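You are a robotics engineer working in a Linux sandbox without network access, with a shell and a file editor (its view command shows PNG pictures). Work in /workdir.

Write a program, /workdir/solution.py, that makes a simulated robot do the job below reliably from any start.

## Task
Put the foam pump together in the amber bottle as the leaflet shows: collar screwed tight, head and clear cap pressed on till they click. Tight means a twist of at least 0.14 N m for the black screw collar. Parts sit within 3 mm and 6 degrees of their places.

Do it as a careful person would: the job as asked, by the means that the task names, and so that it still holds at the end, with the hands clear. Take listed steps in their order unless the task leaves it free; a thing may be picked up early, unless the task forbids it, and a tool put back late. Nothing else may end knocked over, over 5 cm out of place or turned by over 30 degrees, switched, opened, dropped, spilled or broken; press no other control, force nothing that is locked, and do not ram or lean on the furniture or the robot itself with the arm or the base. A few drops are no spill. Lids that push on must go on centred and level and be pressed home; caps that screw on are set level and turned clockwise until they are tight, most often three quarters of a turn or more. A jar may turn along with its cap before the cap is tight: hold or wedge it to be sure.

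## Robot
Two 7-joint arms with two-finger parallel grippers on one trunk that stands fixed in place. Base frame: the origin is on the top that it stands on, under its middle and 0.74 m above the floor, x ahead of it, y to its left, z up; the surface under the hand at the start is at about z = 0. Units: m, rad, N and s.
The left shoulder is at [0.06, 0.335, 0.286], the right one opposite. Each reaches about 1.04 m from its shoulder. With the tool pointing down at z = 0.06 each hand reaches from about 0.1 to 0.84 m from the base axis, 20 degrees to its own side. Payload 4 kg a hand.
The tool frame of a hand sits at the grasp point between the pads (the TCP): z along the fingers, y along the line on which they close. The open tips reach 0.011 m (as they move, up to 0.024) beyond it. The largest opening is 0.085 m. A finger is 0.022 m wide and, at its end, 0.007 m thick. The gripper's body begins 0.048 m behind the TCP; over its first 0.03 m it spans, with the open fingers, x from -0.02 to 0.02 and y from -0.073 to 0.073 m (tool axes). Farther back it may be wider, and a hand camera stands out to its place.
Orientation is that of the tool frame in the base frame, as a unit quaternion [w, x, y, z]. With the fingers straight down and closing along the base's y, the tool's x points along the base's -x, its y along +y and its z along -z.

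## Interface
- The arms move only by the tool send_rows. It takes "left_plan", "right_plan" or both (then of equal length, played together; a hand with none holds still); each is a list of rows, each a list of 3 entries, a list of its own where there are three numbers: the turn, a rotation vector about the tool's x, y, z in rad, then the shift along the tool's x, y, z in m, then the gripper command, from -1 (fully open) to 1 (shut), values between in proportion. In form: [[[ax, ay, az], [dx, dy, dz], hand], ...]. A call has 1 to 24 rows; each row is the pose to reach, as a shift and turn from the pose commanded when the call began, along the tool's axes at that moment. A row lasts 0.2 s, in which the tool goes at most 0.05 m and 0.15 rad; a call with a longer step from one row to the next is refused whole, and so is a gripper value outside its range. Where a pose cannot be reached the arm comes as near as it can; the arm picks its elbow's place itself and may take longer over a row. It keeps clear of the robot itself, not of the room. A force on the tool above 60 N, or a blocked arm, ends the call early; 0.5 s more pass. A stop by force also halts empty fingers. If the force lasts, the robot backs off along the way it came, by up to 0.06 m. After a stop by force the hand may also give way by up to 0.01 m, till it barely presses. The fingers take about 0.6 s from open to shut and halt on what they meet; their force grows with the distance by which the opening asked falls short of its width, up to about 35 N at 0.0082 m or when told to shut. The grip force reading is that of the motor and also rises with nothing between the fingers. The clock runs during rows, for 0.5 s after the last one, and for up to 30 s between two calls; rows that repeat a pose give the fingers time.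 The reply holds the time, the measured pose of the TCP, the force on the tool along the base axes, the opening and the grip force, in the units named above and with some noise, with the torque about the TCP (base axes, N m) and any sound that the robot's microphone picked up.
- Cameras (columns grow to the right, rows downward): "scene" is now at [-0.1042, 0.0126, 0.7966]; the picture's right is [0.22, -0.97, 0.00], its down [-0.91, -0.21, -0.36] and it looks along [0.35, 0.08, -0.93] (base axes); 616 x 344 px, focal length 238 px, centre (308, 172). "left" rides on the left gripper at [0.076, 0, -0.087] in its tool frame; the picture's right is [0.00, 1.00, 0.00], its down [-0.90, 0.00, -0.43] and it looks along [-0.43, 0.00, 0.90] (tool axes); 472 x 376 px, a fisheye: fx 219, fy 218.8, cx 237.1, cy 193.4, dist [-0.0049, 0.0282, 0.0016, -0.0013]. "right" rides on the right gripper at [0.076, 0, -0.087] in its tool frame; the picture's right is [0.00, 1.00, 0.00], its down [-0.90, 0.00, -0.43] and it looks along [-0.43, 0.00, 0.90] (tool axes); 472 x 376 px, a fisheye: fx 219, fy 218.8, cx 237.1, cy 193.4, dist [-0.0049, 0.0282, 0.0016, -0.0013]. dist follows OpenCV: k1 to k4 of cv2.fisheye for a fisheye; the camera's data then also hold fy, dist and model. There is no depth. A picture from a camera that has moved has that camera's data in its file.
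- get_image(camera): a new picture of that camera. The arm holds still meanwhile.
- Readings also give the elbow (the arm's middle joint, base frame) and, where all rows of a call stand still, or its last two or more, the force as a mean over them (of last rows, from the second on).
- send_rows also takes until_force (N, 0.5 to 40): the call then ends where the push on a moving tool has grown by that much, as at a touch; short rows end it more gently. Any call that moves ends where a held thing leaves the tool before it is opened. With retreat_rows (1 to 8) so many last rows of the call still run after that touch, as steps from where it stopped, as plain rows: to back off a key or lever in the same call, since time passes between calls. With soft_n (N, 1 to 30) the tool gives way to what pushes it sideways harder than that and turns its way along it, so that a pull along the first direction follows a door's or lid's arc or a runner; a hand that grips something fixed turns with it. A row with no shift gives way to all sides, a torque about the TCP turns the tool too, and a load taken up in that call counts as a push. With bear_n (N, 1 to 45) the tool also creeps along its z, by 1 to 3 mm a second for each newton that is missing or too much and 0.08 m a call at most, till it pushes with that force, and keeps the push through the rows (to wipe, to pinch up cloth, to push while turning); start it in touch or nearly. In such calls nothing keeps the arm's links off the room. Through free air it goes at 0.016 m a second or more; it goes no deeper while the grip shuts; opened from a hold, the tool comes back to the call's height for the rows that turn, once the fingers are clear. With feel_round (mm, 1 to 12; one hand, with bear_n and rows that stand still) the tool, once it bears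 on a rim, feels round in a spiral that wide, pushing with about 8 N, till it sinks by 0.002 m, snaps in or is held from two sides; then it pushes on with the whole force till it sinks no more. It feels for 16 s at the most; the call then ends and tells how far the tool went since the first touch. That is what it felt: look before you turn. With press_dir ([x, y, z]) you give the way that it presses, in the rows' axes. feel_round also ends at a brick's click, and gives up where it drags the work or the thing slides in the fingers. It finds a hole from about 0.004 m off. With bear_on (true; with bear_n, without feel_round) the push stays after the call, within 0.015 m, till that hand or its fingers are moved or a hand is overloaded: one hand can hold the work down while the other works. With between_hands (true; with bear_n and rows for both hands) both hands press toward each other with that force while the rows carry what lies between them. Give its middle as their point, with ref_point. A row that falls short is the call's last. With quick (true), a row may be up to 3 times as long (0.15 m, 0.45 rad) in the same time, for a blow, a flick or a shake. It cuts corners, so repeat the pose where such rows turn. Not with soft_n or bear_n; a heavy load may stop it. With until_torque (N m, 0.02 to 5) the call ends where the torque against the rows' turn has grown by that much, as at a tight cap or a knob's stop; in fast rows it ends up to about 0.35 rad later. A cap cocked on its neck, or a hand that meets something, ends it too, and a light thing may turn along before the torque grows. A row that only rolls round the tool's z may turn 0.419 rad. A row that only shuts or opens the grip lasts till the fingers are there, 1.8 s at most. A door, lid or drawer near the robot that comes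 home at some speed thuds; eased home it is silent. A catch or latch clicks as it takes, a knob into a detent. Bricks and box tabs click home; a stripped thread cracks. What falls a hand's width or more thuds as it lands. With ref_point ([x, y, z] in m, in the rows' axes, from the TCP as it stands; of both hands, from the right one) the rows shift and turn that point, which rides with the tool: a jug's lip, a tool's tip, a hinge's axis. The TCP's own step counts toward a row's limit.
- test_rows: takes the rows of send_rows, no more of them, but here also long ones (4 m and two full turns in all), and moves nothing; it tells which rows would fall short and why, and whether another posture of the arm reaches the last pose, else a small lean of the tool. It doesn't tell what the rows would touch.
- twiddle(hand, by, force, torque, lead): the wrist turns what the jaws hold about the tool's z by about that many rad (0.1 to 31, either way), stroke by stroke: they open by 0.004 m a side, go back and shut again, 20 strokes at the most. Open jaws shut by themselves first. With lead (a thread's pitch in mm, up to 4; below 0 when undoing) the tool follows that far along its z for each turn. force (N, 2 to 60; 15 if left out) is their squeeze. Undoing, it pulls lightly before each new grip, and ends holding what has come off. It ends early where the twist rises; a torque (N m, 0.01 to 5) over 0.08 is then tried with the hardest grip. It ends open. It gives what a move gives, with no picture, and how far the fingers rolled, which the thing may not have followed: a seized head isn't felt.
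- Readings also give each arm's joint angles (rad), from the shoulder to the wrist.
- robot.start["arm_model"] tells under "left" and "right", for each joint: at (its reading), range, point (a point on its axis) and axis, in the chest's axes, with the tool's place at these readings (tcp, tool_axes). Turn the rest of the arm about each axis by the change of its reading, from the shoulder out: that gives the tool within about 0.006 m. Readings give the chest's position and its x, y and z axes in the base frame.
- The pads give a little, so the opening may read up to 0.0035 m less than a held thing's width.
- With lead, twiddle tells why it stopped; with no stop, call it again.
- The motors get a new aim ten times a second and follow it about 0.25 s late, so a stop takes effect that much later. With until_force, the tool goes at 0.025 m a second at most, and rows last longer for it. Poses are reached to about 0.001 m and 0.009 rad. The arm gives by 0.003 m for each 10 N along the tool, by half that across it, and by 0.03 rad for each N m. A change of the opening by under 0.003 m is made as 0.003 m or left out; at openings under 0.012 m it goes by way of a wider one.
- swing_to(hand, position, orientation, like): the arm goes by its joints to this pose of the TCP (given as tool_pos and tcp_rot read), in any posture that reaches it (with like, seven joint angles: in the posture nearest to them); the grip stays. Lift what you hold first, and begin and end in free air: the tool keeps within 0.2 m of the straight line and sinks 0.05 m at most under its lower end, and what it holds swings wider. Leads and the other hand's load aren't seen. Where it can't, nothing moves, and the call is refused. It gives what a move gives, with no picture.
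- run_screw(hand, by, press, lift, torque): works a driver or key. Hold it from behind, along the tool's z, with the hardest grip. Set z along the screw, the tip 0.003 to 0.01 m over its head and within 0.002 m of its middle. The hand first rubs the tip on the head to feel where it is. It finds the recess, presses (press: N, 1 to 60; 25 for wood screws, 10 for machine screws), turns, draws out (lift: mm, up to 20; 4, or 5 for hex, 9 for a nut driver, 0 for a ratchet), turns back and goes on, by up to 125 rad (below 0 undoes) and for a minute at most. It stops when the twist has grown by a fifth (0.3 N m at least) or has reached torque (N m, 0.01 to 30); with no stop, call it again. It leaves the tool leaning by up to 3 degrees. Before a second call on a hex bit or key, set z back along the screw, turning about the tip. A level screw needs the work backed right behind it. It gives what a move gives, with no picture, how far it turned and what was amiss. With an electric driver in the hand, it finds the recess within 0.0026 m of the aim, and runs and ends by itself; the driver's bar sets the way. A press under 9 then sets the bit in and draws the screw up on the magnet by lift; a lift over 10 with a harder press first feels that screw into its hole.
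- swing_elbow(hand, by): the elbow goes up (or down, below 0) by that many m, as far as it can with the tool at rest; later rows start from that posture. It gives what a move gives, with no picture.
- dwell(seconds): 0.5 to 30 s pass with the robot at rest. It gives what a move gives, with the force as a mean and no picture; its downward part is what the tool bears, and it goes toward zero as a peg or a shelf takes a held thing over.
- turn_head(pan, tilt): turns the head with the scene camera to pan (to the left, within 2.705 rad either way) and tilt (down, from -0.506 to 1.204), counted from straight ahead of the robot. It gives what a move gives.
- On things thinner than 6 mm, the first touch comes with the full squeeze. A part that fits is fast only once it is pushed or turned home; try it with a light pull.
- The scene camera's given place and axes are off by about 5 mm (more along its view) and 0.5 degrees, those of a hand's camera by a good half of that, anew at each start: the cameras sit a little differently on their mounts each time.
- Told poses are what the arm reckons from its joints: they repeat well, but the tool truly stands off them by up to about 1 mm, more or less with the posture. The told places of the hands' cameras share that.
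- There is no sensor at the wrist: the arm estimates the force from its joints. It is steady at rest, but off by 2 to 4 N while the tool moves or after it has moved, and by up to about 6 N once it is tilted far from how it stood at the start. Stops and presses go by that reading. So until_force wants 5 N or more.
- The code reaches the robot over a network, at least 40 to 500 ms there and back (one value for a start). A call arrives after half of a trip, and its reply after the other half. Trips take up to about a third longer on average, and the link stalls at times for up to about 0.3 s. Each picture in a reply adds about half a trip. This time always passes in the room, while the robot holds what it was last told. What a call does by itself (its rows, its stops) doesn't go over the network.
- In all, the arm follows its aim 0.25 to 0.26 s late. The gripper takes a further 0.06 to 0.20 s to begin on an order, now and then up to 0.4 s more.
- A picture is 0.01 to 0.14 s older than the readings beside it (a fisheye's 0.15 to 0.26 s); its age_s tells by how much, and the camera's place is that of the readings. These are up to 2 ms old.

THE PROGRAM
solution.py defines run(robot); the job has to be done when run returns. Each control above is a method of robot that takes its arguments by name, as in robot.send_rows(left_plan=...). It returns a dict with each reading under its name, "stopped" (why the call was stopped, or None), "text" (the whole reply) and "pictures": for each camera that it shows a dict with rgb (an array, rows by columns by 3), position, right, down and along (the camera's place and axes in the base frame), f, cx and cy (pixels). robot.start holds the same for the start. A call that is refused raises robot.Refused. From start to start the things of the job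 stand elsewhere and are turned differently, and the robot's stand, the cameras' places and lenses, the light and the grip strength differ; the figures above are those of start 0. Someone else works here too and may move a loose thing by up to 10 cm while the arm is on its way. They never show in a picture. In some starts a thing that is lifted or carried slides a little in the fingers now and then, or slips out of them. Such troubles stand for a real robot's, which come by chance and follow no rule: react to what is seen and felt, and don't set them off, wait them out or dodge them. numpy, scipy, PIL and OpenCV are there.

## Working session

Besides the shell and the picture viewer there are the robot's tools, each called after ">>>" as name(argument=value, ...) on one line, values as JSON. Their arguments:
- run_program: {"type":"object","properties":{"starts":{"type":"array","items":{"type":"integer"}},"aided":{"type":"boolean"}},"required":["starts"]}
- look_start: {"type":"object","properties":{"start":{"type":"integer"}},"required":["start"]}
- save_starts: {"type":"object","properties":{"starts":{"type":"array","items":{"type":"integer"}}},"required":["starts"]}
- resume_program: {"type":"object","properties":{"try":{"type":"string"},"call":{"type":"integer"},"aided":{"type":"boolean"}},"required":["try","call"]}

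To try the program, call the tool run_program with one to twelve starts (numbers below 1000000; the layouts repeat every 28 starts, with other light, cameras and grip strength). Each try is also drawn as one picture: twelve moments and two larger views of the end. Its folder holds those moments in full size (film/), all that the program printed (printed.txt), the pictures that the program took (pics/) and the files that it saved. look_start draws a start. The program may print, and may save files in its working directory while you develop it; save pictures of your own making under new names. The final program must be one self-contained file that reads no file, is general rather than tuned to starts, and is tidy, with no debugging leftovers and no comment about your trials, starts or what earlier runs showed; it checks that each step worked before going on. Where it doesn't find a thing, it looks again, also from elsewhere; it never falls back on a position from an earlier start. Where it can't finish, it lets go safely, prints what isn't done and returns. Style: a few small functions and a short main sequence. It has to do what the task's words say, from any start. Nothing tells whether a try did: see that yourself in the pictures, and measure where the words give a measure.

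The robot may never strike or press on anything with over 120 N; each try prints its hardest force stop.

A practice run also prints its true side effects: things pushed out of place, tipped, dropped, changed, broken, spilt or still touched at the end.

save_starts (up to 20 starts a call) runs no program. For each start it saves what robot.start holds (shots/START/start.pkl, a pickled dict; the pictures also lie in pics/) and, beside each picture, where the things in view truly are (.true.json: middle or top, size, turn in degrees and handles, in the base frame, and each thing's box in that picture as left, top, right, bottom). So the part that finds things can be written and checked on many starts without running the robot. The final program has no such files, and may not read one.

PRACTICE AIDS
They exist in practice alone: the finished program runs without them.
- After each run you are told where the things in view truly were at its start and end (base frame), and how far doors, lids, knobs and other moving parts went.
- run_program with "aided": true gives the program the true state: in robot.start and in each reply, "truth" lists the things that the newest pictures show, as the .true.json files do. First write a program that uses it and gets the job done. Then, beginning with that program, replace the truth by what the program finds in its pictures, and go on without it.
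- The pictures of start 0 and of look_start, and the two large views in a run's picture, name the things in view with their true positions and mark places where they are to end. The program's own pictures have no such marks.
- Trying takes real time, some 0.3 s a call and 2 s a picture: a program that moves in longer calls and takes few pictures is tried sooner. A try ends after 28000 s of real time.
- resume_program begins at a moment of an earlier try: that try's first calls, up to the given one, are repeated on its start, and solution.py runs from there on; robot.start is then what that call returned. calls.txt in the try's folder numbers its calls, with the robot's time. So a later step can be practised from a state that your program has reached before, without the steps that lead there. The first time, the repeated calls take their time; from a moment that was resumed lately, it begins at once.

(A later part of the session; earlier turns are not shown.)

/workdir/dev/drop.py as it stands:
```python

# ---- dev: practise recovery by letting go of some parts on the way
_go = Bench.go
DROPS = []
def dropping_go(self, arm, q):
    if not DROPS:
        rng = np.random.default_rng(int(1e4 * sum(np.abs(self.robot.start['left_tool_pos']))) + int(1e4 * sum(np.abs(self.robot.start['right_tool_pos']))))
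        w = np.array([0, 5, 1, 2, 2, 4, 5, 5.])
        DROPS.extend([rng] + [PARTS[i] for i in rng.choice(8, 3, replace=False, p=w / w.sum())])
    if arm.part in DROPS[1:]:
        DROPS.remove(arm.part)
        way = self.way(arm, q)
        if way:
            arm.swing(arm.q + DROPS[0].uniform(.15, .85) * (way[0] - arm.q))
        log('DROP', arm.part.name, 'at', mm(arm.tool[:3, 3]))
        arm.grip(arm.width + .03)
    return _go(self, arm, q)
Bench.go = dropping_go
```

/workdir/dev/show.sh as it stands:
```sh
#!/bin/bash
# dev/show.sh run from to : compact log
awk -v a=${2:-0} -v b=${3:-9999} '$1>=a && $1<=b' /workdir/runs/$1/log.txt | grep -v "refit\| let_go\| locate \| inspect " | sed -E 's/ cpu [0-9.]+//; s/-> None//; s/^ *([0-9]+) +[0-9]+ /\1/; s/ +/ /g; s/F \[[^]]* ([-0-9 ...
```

>>> run_program(starts=[87,90,92,95,96,97,99,100,116,121,122,145], aided=true)

```text
start 87: the program ran to its end; ended at 1429 s after 627 calls; force stops 0; side effects: none; picture: runs/078_start87/film.png
truly, at the start (base frame, m): amber bottle middle [0.179, 0.137, 0.057], turned -74.0 degrees; neck seal middle [0.102, 0.019, 0.026], turned -90.0 degrees; pump barrel middle [0.204, -0.224, 0.017], turned 84.0 degrees; pump spring middle [0.101, -0.051, 0.035], turned -90.0 degrees; teal piston middle [0.175, 0.049, 0.035], turned -122.0 degrees; yellow gauze insert middle [0.101, -0.121, 0.031], turned -90.0 degrees; black screw collar middle [0.181, -0.051, 0.028], turned -90.0 degrees; white pump head middle [0.098, -0.249, 0.015], turned -86.0 degrees; clear dust cap middle [0.181, -0.121, 0.036], turned -90.0 degrees; leaflet middle [0.417, 0.212, 0.133], turned -71.0 degrees
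truly, at the end (base frame, m): amber bottle middle [0.178, 0.137, 0.057], turned -73.0 degrees; black screw collar middle [0.178, 0.137, 0.119], turned -151.0 degrees; white pump head middle [0.179, 0.141, 0.161], turned 166.0 degrees; clear dust cap middle [0.178, 0.137, 0.156], turned 64.0 degrees; leaflet middle [0.417, 0.212, 0.133], turned -71.0 degrees
yellow gauze insert: it slipped out of the fingers
white pump head: it slipped out of the fingers
clear dust cap: it slipped out of the fingers
clear dust cap: it does not go in
The pump is put together.
calls 627 t 1429.1 cpu 205

start 90: the program ran to its end; ended at 1125 s after 391 calls; force stops 0; side effects: none; picture: runs/078_start90/film.png
truly, at the start (base frame, m): amber bottle middle [0.179, 0.177, 0.057], turned -114.0 degrees; neck seal middle [0.096, 0.006, 0.026], turned -85.0 degrees; pump barrel middle [0.152, -0.205, 0.019], turned -10.0 degrees; pump spring middle [0.103, -0.064, 0.035], turned -85.0 degrees; teal piston middle [0.208, 0.032, 0.035], turned 75.0 degrees; yellow gauze insert middle [0.109, -0.133, 0.031], turned -85.0 degrees; black screw collar middle [0.183, -0.056, 0.028], turned -85.0 degrees; white pump head middle [0.028, -0.206, 0.011], turned 15.0 degrees; clear dust cap middle [0.189, -0.126, 0.036], turned -85.0 degrees; leaflet middle [0.436, 0.196, 0.133], turned -76.0 degrees; pump drying board middle [0.146, -0.095, 0.047], turned -85.0 degrees
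truly, at the end (base frame, m): amber bottle middle [0.179, 0.177, 0.057], turned -114.0 degrees; neck seal middle [0.179, 0.177, 0.112], turned -104.0 degrees; pump barrel middle [0.18, 0.178, 0.069], turned -17.0 degrees; teal piston middle [0.333, 0.168, 0.01], turned 31.0 degrees; yellow gauze insert middle [0.109, -0.133, 0.031], turned -85.0 degrees; black screw collar middle [0.182, -0.056, 0.028], turned -85.0 degrees; white pump head middle [0.028, -0.206, 0.011], turned 15.0 degrees; clear dust cap middle [0.189, -0.126, 0.036], turned -85.0 degrees
pump barrel: it slipped out of the fingers
pump spring: it slipped out of the fingers
teal piston: it slipped out of the fingers
teal piston: neither hand can get at it
teal piston: neither hand can get at it
teal piston: neither hand can get at it
teal piston: neither hand can get at it
teal piston: neither hand can get at it
teal piston: neither hand can get at it
teal piston: neither hand can get at it
teal piston: neither hand can get at it
teal piston: neither hand can get at it
teal piston: neither hand can get at it
teal piston: neither hand can get at it
Stopped: gave up on the teal piston
Not done: teal piston, black screw collar, yellow gauze insert, white pump head, clear dust cap
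calls 391 t 1124.5 cpu 183

start 92: the program ran to its end; ended at 1573 s after 557 calls; force stops 0; side effects: none; picture: runs/078_start92/film.png
truly, at the start (base frame, m): amber bottle middle [0.158, 0.183, 0.057], turned -85.0 degrees; neck seal middle [0.098, 0.008, 0.026], turned -89.0 degrees; pump barrel middle [0.227, -0.263, 0.012], turned -61.0 degrees; pump spring middle [0.099, -0.062, 0.035], turned -89.0 degrees; teal piston middle [0.195, 0.099, 0.009], turned 27.0 degrees; yellow gauze insert middle [0.1, -0.132, 0.031], turned -89.0 degrees; black screw collar middle [0.101, -0.206, 0.028], turned -119.0 degrees; white pump head middle [0.064, -0.138, 0.02], turned 105.0 degrees; clear dust cap middle [0.18, -0.131, 0.036], turned -89.0 degrees; leaflet middle [0.388, 0.314, 0.133], turned -108.0 degrees
truly, at the end (base frame, m): amber bottle middle [0.157, 0.182, 0.057], turned -88.0 degrees; black screw collar middle [0.157, 0.182, 0.119], turned 142.0 degrees; white pump head middle [0.153, 0.184, 0.161], turned -113.0 degrees; clear dust cap middle [0.157, 0.182, 0.156], turned -150.0 degrees; leaflet middle [0.388, 0.314, 0.133], turned -108.0 degrees
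pump barrel: it slipped out of the fingers
teal piston: it slipped out of the fingers
teal piston: it has turned in the fingers
clear dust cap: it slipped out of the fingers
The pump is put together.
calls 557 t 1573.3 cpu 181

start 95: the program ran to its end; ended at 1698 s after 697 calls; force stops 0; side effects: none; picture: runs/078_start95/film.png
truly, at the start (base frame, m): amber bottle middle [0.162, -0.202, 0.057], turned -76.0 degrees; neck seal middle [0.19, -0.364, 0.026], turned -43.0 degrees; pump barrel middle [0.327, -0.534, 0.017], turned 6.0 degrees; pump spring middle [0.241, -0.412, 0.035], turned -43.0 degrees; teal piston middle [0.172, -0.31, 0.026], turned 45.0 degrees; yellow gauze insert middle [0.292, -0.46, 0.031], turned -43.0 degrees; black screw collar middle [0.296, -0.354, 0.028], turned -43.0 degrees; white pump head middle [0.367, -0.503, 0.02], turned -112.0 degrees; clear dust cap middle [0.347, -0.402, 0.036], turned -43.0 degrees; leaflet middle [0.308, 0.025, 0.133], turned -25.0 degrees; pump drying board middle [0.294, -0.407, 0.047], turned -43.0 degrees
truly, at the end (base frame, m): amber bottle middle [0.166, -0.203, 0.057], turned -76.0 degrees; black screw collar middle [0.166, -0.203, 0.119], turned 147.0 degrees; white pump head middle [0.164, -0.206, 0.161], turned -33.0 degrees; clear dust cap middle [0.166, -0.203, 0.156], turned -92.0 degrees; leaflet middle [0.308, 0.025, 0.133], turned -25.0 degrees
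pump barrel: it slipped out of the fingers
teal piston: it slipped out of the fingers
clear dust cap: it slipped out of the fingers
clear dust cap: it does not go in
The pump is put together.
calls 697 t 1698.4 cpu 169

start 96: the program ran to its end; ended at 1547 s after 658 calls; force stops 0; side effects: none; picture: runs/078_start96/film.png
truly, at the start (base frame, m): amber bottle middle [0.166, -0.204, 0.057], turned -27.0 degrees; neck seal middle [0.19, -0.35, 0.026], turned -40.0 degrees; pump barrel middle [0.403, -0.422, 0.072], turned -40.0 degrees; pump spring middle [0.244, -0.395, 0.035], turned -40.0 degrees; teal piston middle [0.268, -0.266, 0.035], turned -13.0 degrees; yellow gauze insert middle [0.298, -0.439, 0.031], turned -40.0 degrees; black screw collar middle [0.295, -0.333, 0.028], turned -40.0 degrees; white pump head middle [0.437, -0.551, 0.011], turned -16.0 degrees; clear dust cap middle [0.349, -0.378, 0.036], turned -40.0 degrees; leaflet middle [0.267, 0.049, 0.133], turned -32.0 degrees; pump drying board middle [0.297, -0.386, 0.047], turned -40.0 degrees
truly, at the end (base frame, m): amber bottle middle [0.166, -0.203, 0.057], turned -26.0 degrees; black screw collar middle [0.166, -0.203, 0.119], turned 131.0 degrees; white pump head middle [0.164, -0.205, 0.161], turned -33.0 degrees; clear dust cap middle [0.166, -0.203, 0.156], turned -62.0 degrees; leaflet middle [0.267, 0.049, 0.133], turned -32.0 degrees
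pump barrel: it slipped out of the fingers
black screw collar: it slipped out of the fingers
clear dust cap: it slipped out of the fingers
clear dust cap: it does not go in
The pump is put together.
calls 658 t 1546.5 cpu 180

start 97: the program ran to its end; ended at 1316 s after 544 calls; force stops 0; side effects: none; picture: runs/078_start97/film.png
truly, at the start (base frame, m): amber bottle middle [0.185, 0.135, 0.057], turned -69.0 degrees; neck seal middle [0.112, 0.015, 0.026], turned -90.0 degrees; pump barrel middle [0.161, -0.243, 0.016], turned -153.0 degrees; pump spring middle [0.112, -0.055, 0.035], turned -90.0 degrees; teal piston middle [0.219, 0.042, 0.035], turned -179.0 degrees; yellow gauze insert middle [0.112, -0.125, 0.031], turned -90.0 degrees; black screw collar middle [0.226, -0.028, 0.028], turned -52.0 degrees; white pump head middle [0.058, -0.178, 0.014], turned -34.0 degrees; clear dust cap middle [0.192, -0.125, 0.036], turned -90.0 degrees; leaflet middle [0.41, 0.257, 0.133], turned -91.0 degrees
truly, at the end (base frame, m): amber bottle middle [0.182, 0.133, 0.057], turned -71.0 degrees; teal piston middle [0.181, 0.133, 0.134], turned -163.0 degrees; black screw collar middle [0.182, 0.133, 0.119], turned -80.0 degrees; white pump head middle [0.179, 0.135, 0.161], turned -118.0 degrees; clear dust cap middle [0.182, 0.133, 0.156], turned -44.0 degrees
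pump barrel: it slipped out of the fingers
white pump head: it slipped out of the fingers
clear dust cap: it slipped out of the fingers
The pump is put together.
calls 544 t 1315.5 cpu 170

start 99: the program ran to its end; ended at 2734 s after 1060 calls; force stops 0; side effects: none; picture: runs/078_start99/film.png
truly, at the start (base frame, m): amber bottle middle [0.163, -0.221, 0.057], turned -42.0 degrees; neck seal middle [0.202, -0.335, 0.026], turned -48.0 degrees; pump barrel middle [0.424, -0.419, 0.017], turned -171.0 degrees; pump spring middle [0.248, -0.388, 0.035], turned -48.0 degrees; teal piston middle [0.281, -0.266, 0.035], turned -84.0 degrees; black screw collar middle [0.308, -0.334, 0.028], turned -48.0 degrees; white pump head middle [0.346, -0.461, 0.02], turned 77.0 degrees; clear dust cap middle [0.355, -0.387, 0.036], turned -48.0 degrees; leaflet middle [0.333, -0.001, 0.133], turned -38.0 degrees; pump drying board middle [0.301, -0.387, 0.047], turned -48.0 degrees
truly, at the end (base frame, m): amber bottle middle [0.162, -0.221, 0.057], turned -42.0 degrees; teal piston middle [0.162, -0.22, 0.134], turned 49.0 degrees; yellow gauze insert middle [0.126, -0.1, 0.005], turned 150.0 degrees; black screw collar middle [0.162, -0.221, 0.119], turned -49.0 degrees; white pump head middle [0.346, -0.462, 0.02], turned 77.0 degrees; clear dust cap middle [0.355, -0.388, 0.036], turned -48.0 degrees; leaflet middle [0.333, -0.001, 0.133], turned -38.0 degrees
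pump spring: it slipped out of the fingers
teal piston: it slipped out of the fingers
yellow gauze insert: it slipped out of the fingers
yellow gauze insert: it keeps lying awkwardly
yellow gauze insert: it keeps lying awkwardly
yellow gauze insert: it keeps lying awkwardly
yellow gauze insert: it keeps lying awkwardly
yellow gauze insert: it keeps lying awkwardly
yellow gauze insert: it keeps lying awkwardly
yellow gauze insert: it keeps lying awkwardly
yellow gauze insert: it keeps lying awkwardly
yellow gauze insert: it keeps lying awkwardly
yellow gauze insert: it keeps lying awkwardly
yellow gauze insert: it keeps lying awkwardly
Stopped: gave up on the yellow gauze insert
Not done: yellow gauze insert, white pump head, clear dust cap
calls 1060 t 2734.2 cpu 295

start 100: the program ran to its end; ended at 1155 s after 444 calls; force stops 0; side effects: none; picture: runs/078_start100/film.png
truly, at the start (base frame, m): amber bottle middle [0.154, 0.119, 0.057], turned -113.0 degrees; neck seal middle [0.112, 0.015, 0.026], turned -90.0 degrees; pump barrel middle [0.209, -0.22, 0.017], turned 89.0 degrees; pump spring middle [0.112, -0.055, 0.035], turned -90.0 degrees; teal piston middle [0.172, -0.003, 0.035], turned -2.0 degrees; yellow gauze insert middle [0.112, -0.125, 0.031], turned -90.0 degrees; black screw collar middle [0.156, -0.063, 0.028], turned -5.0 degrees; white pump head middle [0.217, -0.045, 0.021], turned -159.0 degrees; clear dust cap middle [0.244, -0.133, 0.032], turned 8.0 degrees; leaflet middle [0.443, 0.29, 0.133], turned -87.0 degrees; pump drying board middle [0.152, -0.09, 0.047], turned -90.0 degrees
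truly, at the end (base frame, m): amber bottle middle [0.153, 0.12, 0.057], turned -112.0 degrees; teal piston middle [0.152, 0.12, 0.134], turned -10.0 degrees; yellow gauze insert middle [0.168, -0.143, 0.014], turned -139.0 degrees; black screw collar middle [0.153, 0.12, 0.119], turned -25.0 degrees; white pump head middle [0.217, -0.045, 0.021], turned -159.0 degrees; clear dust cap middle [0.244, -0.133, 0.032], turned 8.0 degrees; leaflet middle [0.443, 0.29, 0.133], turned -87.0 degrees
yellow gauze insert: it slipped out of the fingers
yellow gauze insert: neither hand can get at it
yellow gauze insert: neither hand can get at it
yellow gauze insert: neither hand can get at it
yellow gauze insert: neither hand can get at it
yellow gauze insert: neither hand can get at it
yellow gauze insert: neither hand can get at it
yellow gauze insert: neither hand can get at it
yellow gauze insert: neither hand can get at it
yellow gauze insert: neither hand can get at it
yellow gauze insert: neither hand can get at it
yellow gauze insert: neither hand can get at it
Stopped: gave up on the yellow gauze insert
Not done: yellow gauze insert, white pump head, clear dust cap
calls 444 t 1155.1 cpu 173

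start 116: the program ran to its end; ended at 7021 s after 1955 calls; force stops 0; side effects: fp collar on the floor; picture: runs/078_start116/film.png
truly, at the start (base frame, m): amber bottle middle [0.176, -0.236, 0.057], turned -37.0 degrees; neck seal middle [0.196, -0.348, 0.026], turned -44.0 degrees; pump barrel middle [0.472, -0.42, 0.012], turned -11.0 degrees; pump spring middle [0.247, -0.396, 0.035], turned -44.0 degrees; teal piston middle [0.342, -0.469, 0.035], turned -26.0 degrees; black screw collar middle [0.302, -0.338, 0.028], turned -44.0 degrees; white pump head middle [0.385, -0.558, 0.015], turned -38.0 degrees; clear dust cap middle [0.353, -0.386, 0.036], turned -44.0 degrees; leaflet middle [0.205, 0.073, 0.133], turned -40.0 degrees; pump drying board middle [0.3, -0.391, 0.047], turned -44.0 degrees
truly, at the end (base frame, m): amber bottle middle [0.176, -0.236, 0.057], turned -37.0 degrees; pump barrel middle [0.176, -0.236, 0.069], turned -173.0 degrees; teal piston middle [0.176, -0.236, 0.134], turned 53.0 degrees; white pump head middle [0.385, -0.558, 0.015], turned -38.0 degrees; clear dust cap middle [0.355, -0.395, 0.036], turned -45.0 degrees; leaflet middle [0.205, 0.073, 0.133], turned -40.0 degrees
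pump barrel: the amber bottle is no longer where it was
black screw collar: it slipped out of the fingers
black screw collar: the black screw collar is no longer where it was
black screw collar: the black screw collar is nowhere to be seen
black screw collar: the black screw collar is nowhere to be seen
black screw collar: the black screw collar is nowhere to be seen
black screw collar: the black screw collar is nowhere to be seen
black screw collar: the black screw collar is nowhere to be seen
black screw collar: the black screw collar is nowhere to be seen
black screw collar: the black screw collar is nowhere to be seen
black screw collar: the fingers did not get hold of it
black screw collar: the black screw collar is nowhere to be seen
black screw collar: the black screw collar is nowhere to be seen
Stopped: gave up on the black screw collar
Not done: black screw collar, yellow gauze insert, white pump head, clear dust cap
calls 1955 t 7020.6 cpu 1821

start 121: the program ran to its end; ended at 1664 s after 668 calls; force stops 0; side effects: none; picture: runs/078_start121/film.png
truly, at the start (base frame, m): amber bottle middle [0.159, -0.229, 0.057], turned -50.0 degrees; neck seal middle [0.205, -0.357, 0.026], turned -39.0 degrees; pump barrel middle [0.489, -0.403, 0.012], turned -145.0 degrees; pump spring middle [0.259, -0.401, 0.035], turned -39.0 degrees; teal piston middle [0.245, -0.309, 0.035], turned -60.0 degrees; black screw collar middle [0.31, -0.339, 0.028], turned -39.0 degrees; white pump head middle [0.359, -0.511, 0.02], turned 125.0 degrees; clear dust cap middle [0.364, -0.383, 0.036], turned -39.0 degrees; leaflet middle [0.319, -0.018, 0.133], turned -43.0 degrees; pump drying board middle [0.312, -0.392, 0.047], turned -39.0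 degrees
truly, at the end (base frame, m): amber bottle middle [0.158, -0.23, 0.057], turned -51.0 degrees; black screw collar middle [0.158, -0.23, 0.119], turned 142.0 degrees; white pump head middle [0.156, -0.232, 0.161], turned -40.0 degrees; clear dust cap middle [0.158, -0.23, 0.156], turned 111.0 degrees; leaflet middle [0.319, -0.018, 0.133], turned -43.0 degrees
pump barrel: it slipped out of the fingers
black screw collar: it slipped out of the fingers
clear dust cap: it slipped out of the fingers
clear dust cap: it does not go in
The pump is put together.
calls 668 t 1663.5 cpu 179

start 122: the program ran to its end; ended at 2396 s after 1006 calls; force stops 0; side effects: none; picture: runs/078_start122/film.png
truly, at the start (base frame, m): amber bottle middle [0.121, -0.206, 0.057], turned -51.0 degrees; neck seal middle [0.183, -0.351, 0.026], turned -47.0 degrees; pump barrel middle [0.385, -0.45, 0.072], turned -47.0 degrees; pump spring middle [0.231, -0.402, 0.035], turned -47.0 degrees; teal piston middle [0.241, -0.327, 0.035], turned -39.0 degrees; yellow gauze insert middle [0.278, -0.453, 0.031], turned -47.0 degrees; black screw collar middle [0.29, -0.348, 0.028], turned -47.0 degrees; white pump head middle [0.38, -0.539, 0.015], turned -23.0 degrees; clear dust cap middle [0.337, -0.399, 0.036], turned -47.0 degrees; leaflet middle [0.312, -0.025, 0.133], turned -39.0 degrees; pump drying board middle [0.284, -0.4, 0.047], turned -47.0 degrees
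truly, at the end (base frame, m): amber bottle middle [0.118, -0.205, 0.057], turned -56.0 degrees; teal piston middle [0.119, -0.206, 0.134], turned -5.0 degrees; yellow gauze insert middle [0.101, -0.1, 0.005], turned 90.0 degrees; black screw collar middle [0.118, -0.205, 0.119], turned -58.0 degrees; white pump head middle [0.38, -0.539, 0.015], turned -23.0 degrees; clear dust cap middle [0.337, -0.399, 0.036], turned -47.0 degrees; leaflet middle [0.312, -0.025, 0.133], turned -39.0 degrees
yellow gauze insert: it slipped out of the fingers
yellow gauze insert: it keeps lying awkwardly
yellow gauze insert: it keeps lying awkwardly
yellow gauze insert: it keeps lying awkwardly
yellow gauze insert: it keeps lying awkwardly
yellow gauze insert: it keeps lying awkwardly
yellow gauze insert: it keeps lying awkwardly
yellow gauze insert: it keeps lying awkwardly
yellow gauze insert: it keeps lying awkwardly
yellow gauze insert: it keeps lying awkwardly
yellow gauze insert: it keeps lying awkwardly
yellow gauze insert: it keeps lying awkwardly
Stopped: gave up on the yellow gauze insert
Not done: yellow gauze insert, white pump head, clear dust cap
calls 1006 t 2395.6 cpu 276

start 145: the program ran to its end; ended at 1673 s after 684 calls; force stops 0; side effects: none; picture: runs/078_start145/film.png
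truly, at the start (base frame, m): amber bottle middle [0.166, -0.217, 0.057], turned -41.0 degrees; neck seal middle [0.193, -0.338, 0.026], turned -49.0 degrees; pump barrel middle [0.391, -0.444, 0.072], turned -49.0 degrees; pump spring middle [0.239, -0.39, 0.035], turned -49.0 degrees; teal piston middle [0.211, -0.232, 0.009], turned 21.0 degrees; yellow gauze insert middle [0.284, -0.443, 0.031], turned -49.0 degrees; black screw collar middle [0.329, -0.306, 0.025], turned 82.0 degrees; white pump head middle [0.258, -0.421, 0.02], turned -122.0 degrees; clear dust cap middle [0.345, -0.391, 0.036], turned -49.0 degrees; leaflet middle [0.299, 0.044, 0.133], turned -49.0 degrees; pump drying board middle [0.292, -0.391, 0.047], turned -49.0 degrees
truly, at the end (base frame, m): amber bottle middle [0.167, -0.218, 0.057], turned -44.0 degrees; black screw collar middle [0.167, -0.218, 0.119], turned -17.0 degrees; white pump head middle [0.165, -0.221, 0.162], turned -35.0 degrees; clear dust cap middle [0.167, -0.218, 0.156], turned 13.0 degrees; leaflet middle [0.299, 0.044, 0.133], turned -49.0 degrees
black screw collar: it slipped out of the fingers
white pump head: it slipped out of the fingers
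white pump head: neither hand can get at it
clear dust cap: it slipped out of the fingers
The pump is put together.
calls 684 t 1672.9 cpu 245
```

```bash
cd /workdir; n=$(grep -n "DROP yellow" runs/078_start99/log.txt | cut -d: -f2 | awk '{print $1}'); dev/show.sh 078_start99 $n $((n+95)) 160 | grep -v "grip "; echo; n=$(grep -n "DROP yellow" runs/078_start122/log.txt | cut -d: -f2 | awk '{print $1}'); dev/show.sh 078_start122 $n $((n+75)) 160 | grep -v "grip "
```

```text
411 DROP yellow gauze insert at [257.2 -288.1 150.4]
412 SLID gauze [15.6 -47.9 100.4] up in tool [-0.069 0.414 -0.907] tilt 90 w 0.0387 in send_rows
412 heard thud
412 TROUBLE it slipped out of the fingers
412recover 
417 spot bottle -> True q0.23/1838 [0.6 -0.2 -0.5] tilt 0/0
417add gauze 
422 spot gauze -> True q0.63/147 [-0.2 0.7 -0.5] tilt 90/90
422 pick gauze left w9.0 g2.6 tilt -90 vert 0 h -4 op 9
429 confirm gauze -> q0.57/103 [-0.4 -0.7 -0.5] tilt 90/90
431 move left touch 6.0 False at [241.1 -271.8 39.4] short [-0.6 0.4 5.4] Fz 0.6 w [26.9]
432 move left touch 6.0 True at [241.4 -272.3 34.8] short [-0.3 -0.1 0.8] Fz 0.8 w [26.9]
434 set_down left 
437 move left touch 6.0 True at [117.6 -112.3 25.6] short [-0.4 -0.2 1.6] Fz 3.9 w [9.3]
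445 spot gauze -> True q0.73/158 [0.7 -0.1 -0.5] tilt 90/90
445 pick gauze left w9.0 g2.1 tilt 90 vert 0 h 16 op 9
448 confirm gauze -> q0.62/100 [0.5 0.3 -0.5] tilt 90/90
450 move left touch 6.0 True at [120.6 -103.6 25.0] short [0.2 0.3 0.0] Fz 1.4 w [26.9]
452 set_down left 
454 move left touch 6.0 True at [93.9 -125.1 25.2] short [-0.1 -0.1 1.2] Fz 3.2 w [9.3]
462 spot gauze -> True q0.71/156 [0.3 -0.3 -0.5] tilt 90/90
462 pick gauze left w9.0 g2.1 tilt -90 vert 0 h 16 op 9
465 confirm gauze -> q0.60/96 [-0.3 -0.3 -0.5] tilt 90/90
467 move left touch 6.0 True at [93.7 -127.6 25.3] short [0.0 -0.2 0.3] Fz 1.5 w [26.9]
469 set_down left 
471 move left touch 6.0 True at [119.1 -100.3 25.1] short [0.1 -0.3 1.1] Fz 2.5 w [9.3]
474 TROUBLE it keeps lying awkwardly
474recover 
480 spot bottle -> True q0.22/1535 [0.5 0.6 -0.5] tilt 0/0
480add gauze 
487 spot gauze -> True q0.66/141 [0.7 -1.0 -0.5] tilt 90/90
487 pick gauze left w9.0 g2.1 tilt -90 vert 0 h 16 op 9
490 confirm gauze -> q0.57/97 [-0.2 -0.7 -0.5] tilt 90/90
492 move left touch 6.0 True at [118.9 -101.1 24.7] short [0.1 -0.5 -0.3] Fz 1.1 w [26.9]
494 set_down left 
496 move left touch 6.0 True at [94.9 -122.4 25.4] short [0.1 -0.4 1.4] Fz 3.4 w [9.0]
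504 spot gauze -> True q0.69/138 [0.7 -0.4 -0.6] tilt 90/90
504 pick gauze left w9.0 g2.1 tilt -90 vert 0 h 16 op 9

306 DROP yellow gauze insert at [182.0 -218.9 166.1]
307 SLID gauze [-2.4 -14.7 134.7] up in tool [-0.035 0.177 -0.984] tilt 90 w 0.0392 in send_rows
307 heard thud
307 TROUBLE it slipped out of the fingers
307recover 
313 spot bottle -> True q0.23/1562 [0.8 -1.2 -0.5] tilt 0/0
313add gauze 
326 spot gauze -> True q0.66/140 [0.6 -0.3 -0.5] tilt 90/90
326 pick gauze left w9.0 g2.9 tilt-120 vert 30 h 12 op 9
330 confirm gauze -> q0.77/75 [0.1 -0.6 -0.5] tilt 90/90
332 move left touch 6.0 True at [171.3 -215.0 27.0] short [-1.0 0.2 -0.0] Fz 1.2 w [27.3]
334 set_down left 
337 move left touch 6.0 True at [105.0 -99.9 26.8] short [-0.2 0.1 0.7] Fz 3. w [9.1]
345 spot gauze -> True q0.80/161 [-0.3 -0.4 -0.6] tilt 90/90
345 pick gauze left w9.0 g2.1 tilt 90 vert 0 h 4 op 9
348 confirm gauze -> q0.58/100 [-0.5 -0.6 -0.6] tilt 90/90
350 move left touch 6.0 True at [92.4 -100.8 25.3] short [-0.1 -0.4 0.4] Fz 2. w [27.3]
352 set_down left 
354 move left touch 6.0 True at [94.1 -99.9 24.9] short [0.1 0.1 0.9] Fz 3.4 w [8.8]
362 spot gauze -> True q0.67/141 [-0.7 -0.3 -0.5] tilt 90/90
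362 pick gauze left w9.0 g2.1 tilt 90 vert 0 h 4 op 9
367 confirm gauze -> q0.58/99 [-1.1 -0.1 -0.5] tilt 90/90
369 move left touch 6.0 True at [94.2 -100.4 25.3] short [0.3 -0.2 0.3] Fz 1. w [26.9]
371 set_down left 
373 move left touch 6.0 False at [94.2 -100.0 25.3] short [0.2 -0.0 1.3] Fz 2. w [8.8]
376 TROUBLE it keeps lying awkwardly
376recover 
```

```bash
cd /workdir; ls; wc -l src/*; cat dev/build.sh
```

```text
dev
pics
runs
shots
solution.py
src
start0
  147 src/a_geom.py
  246 src/b_arm.py
  114 src/c_parts.py
  295 src/d_vision.py
   85 src/e_plan.py
  283 src/f_bench.py
  279 src/g_watch.py
  327 src/h_task.py
 1776 total
#!/bin/bash
# usage: dev/build.sh [extra files appended]
cd /workdir && cat src/[a-z]_*.py "$@" > solution.py
```

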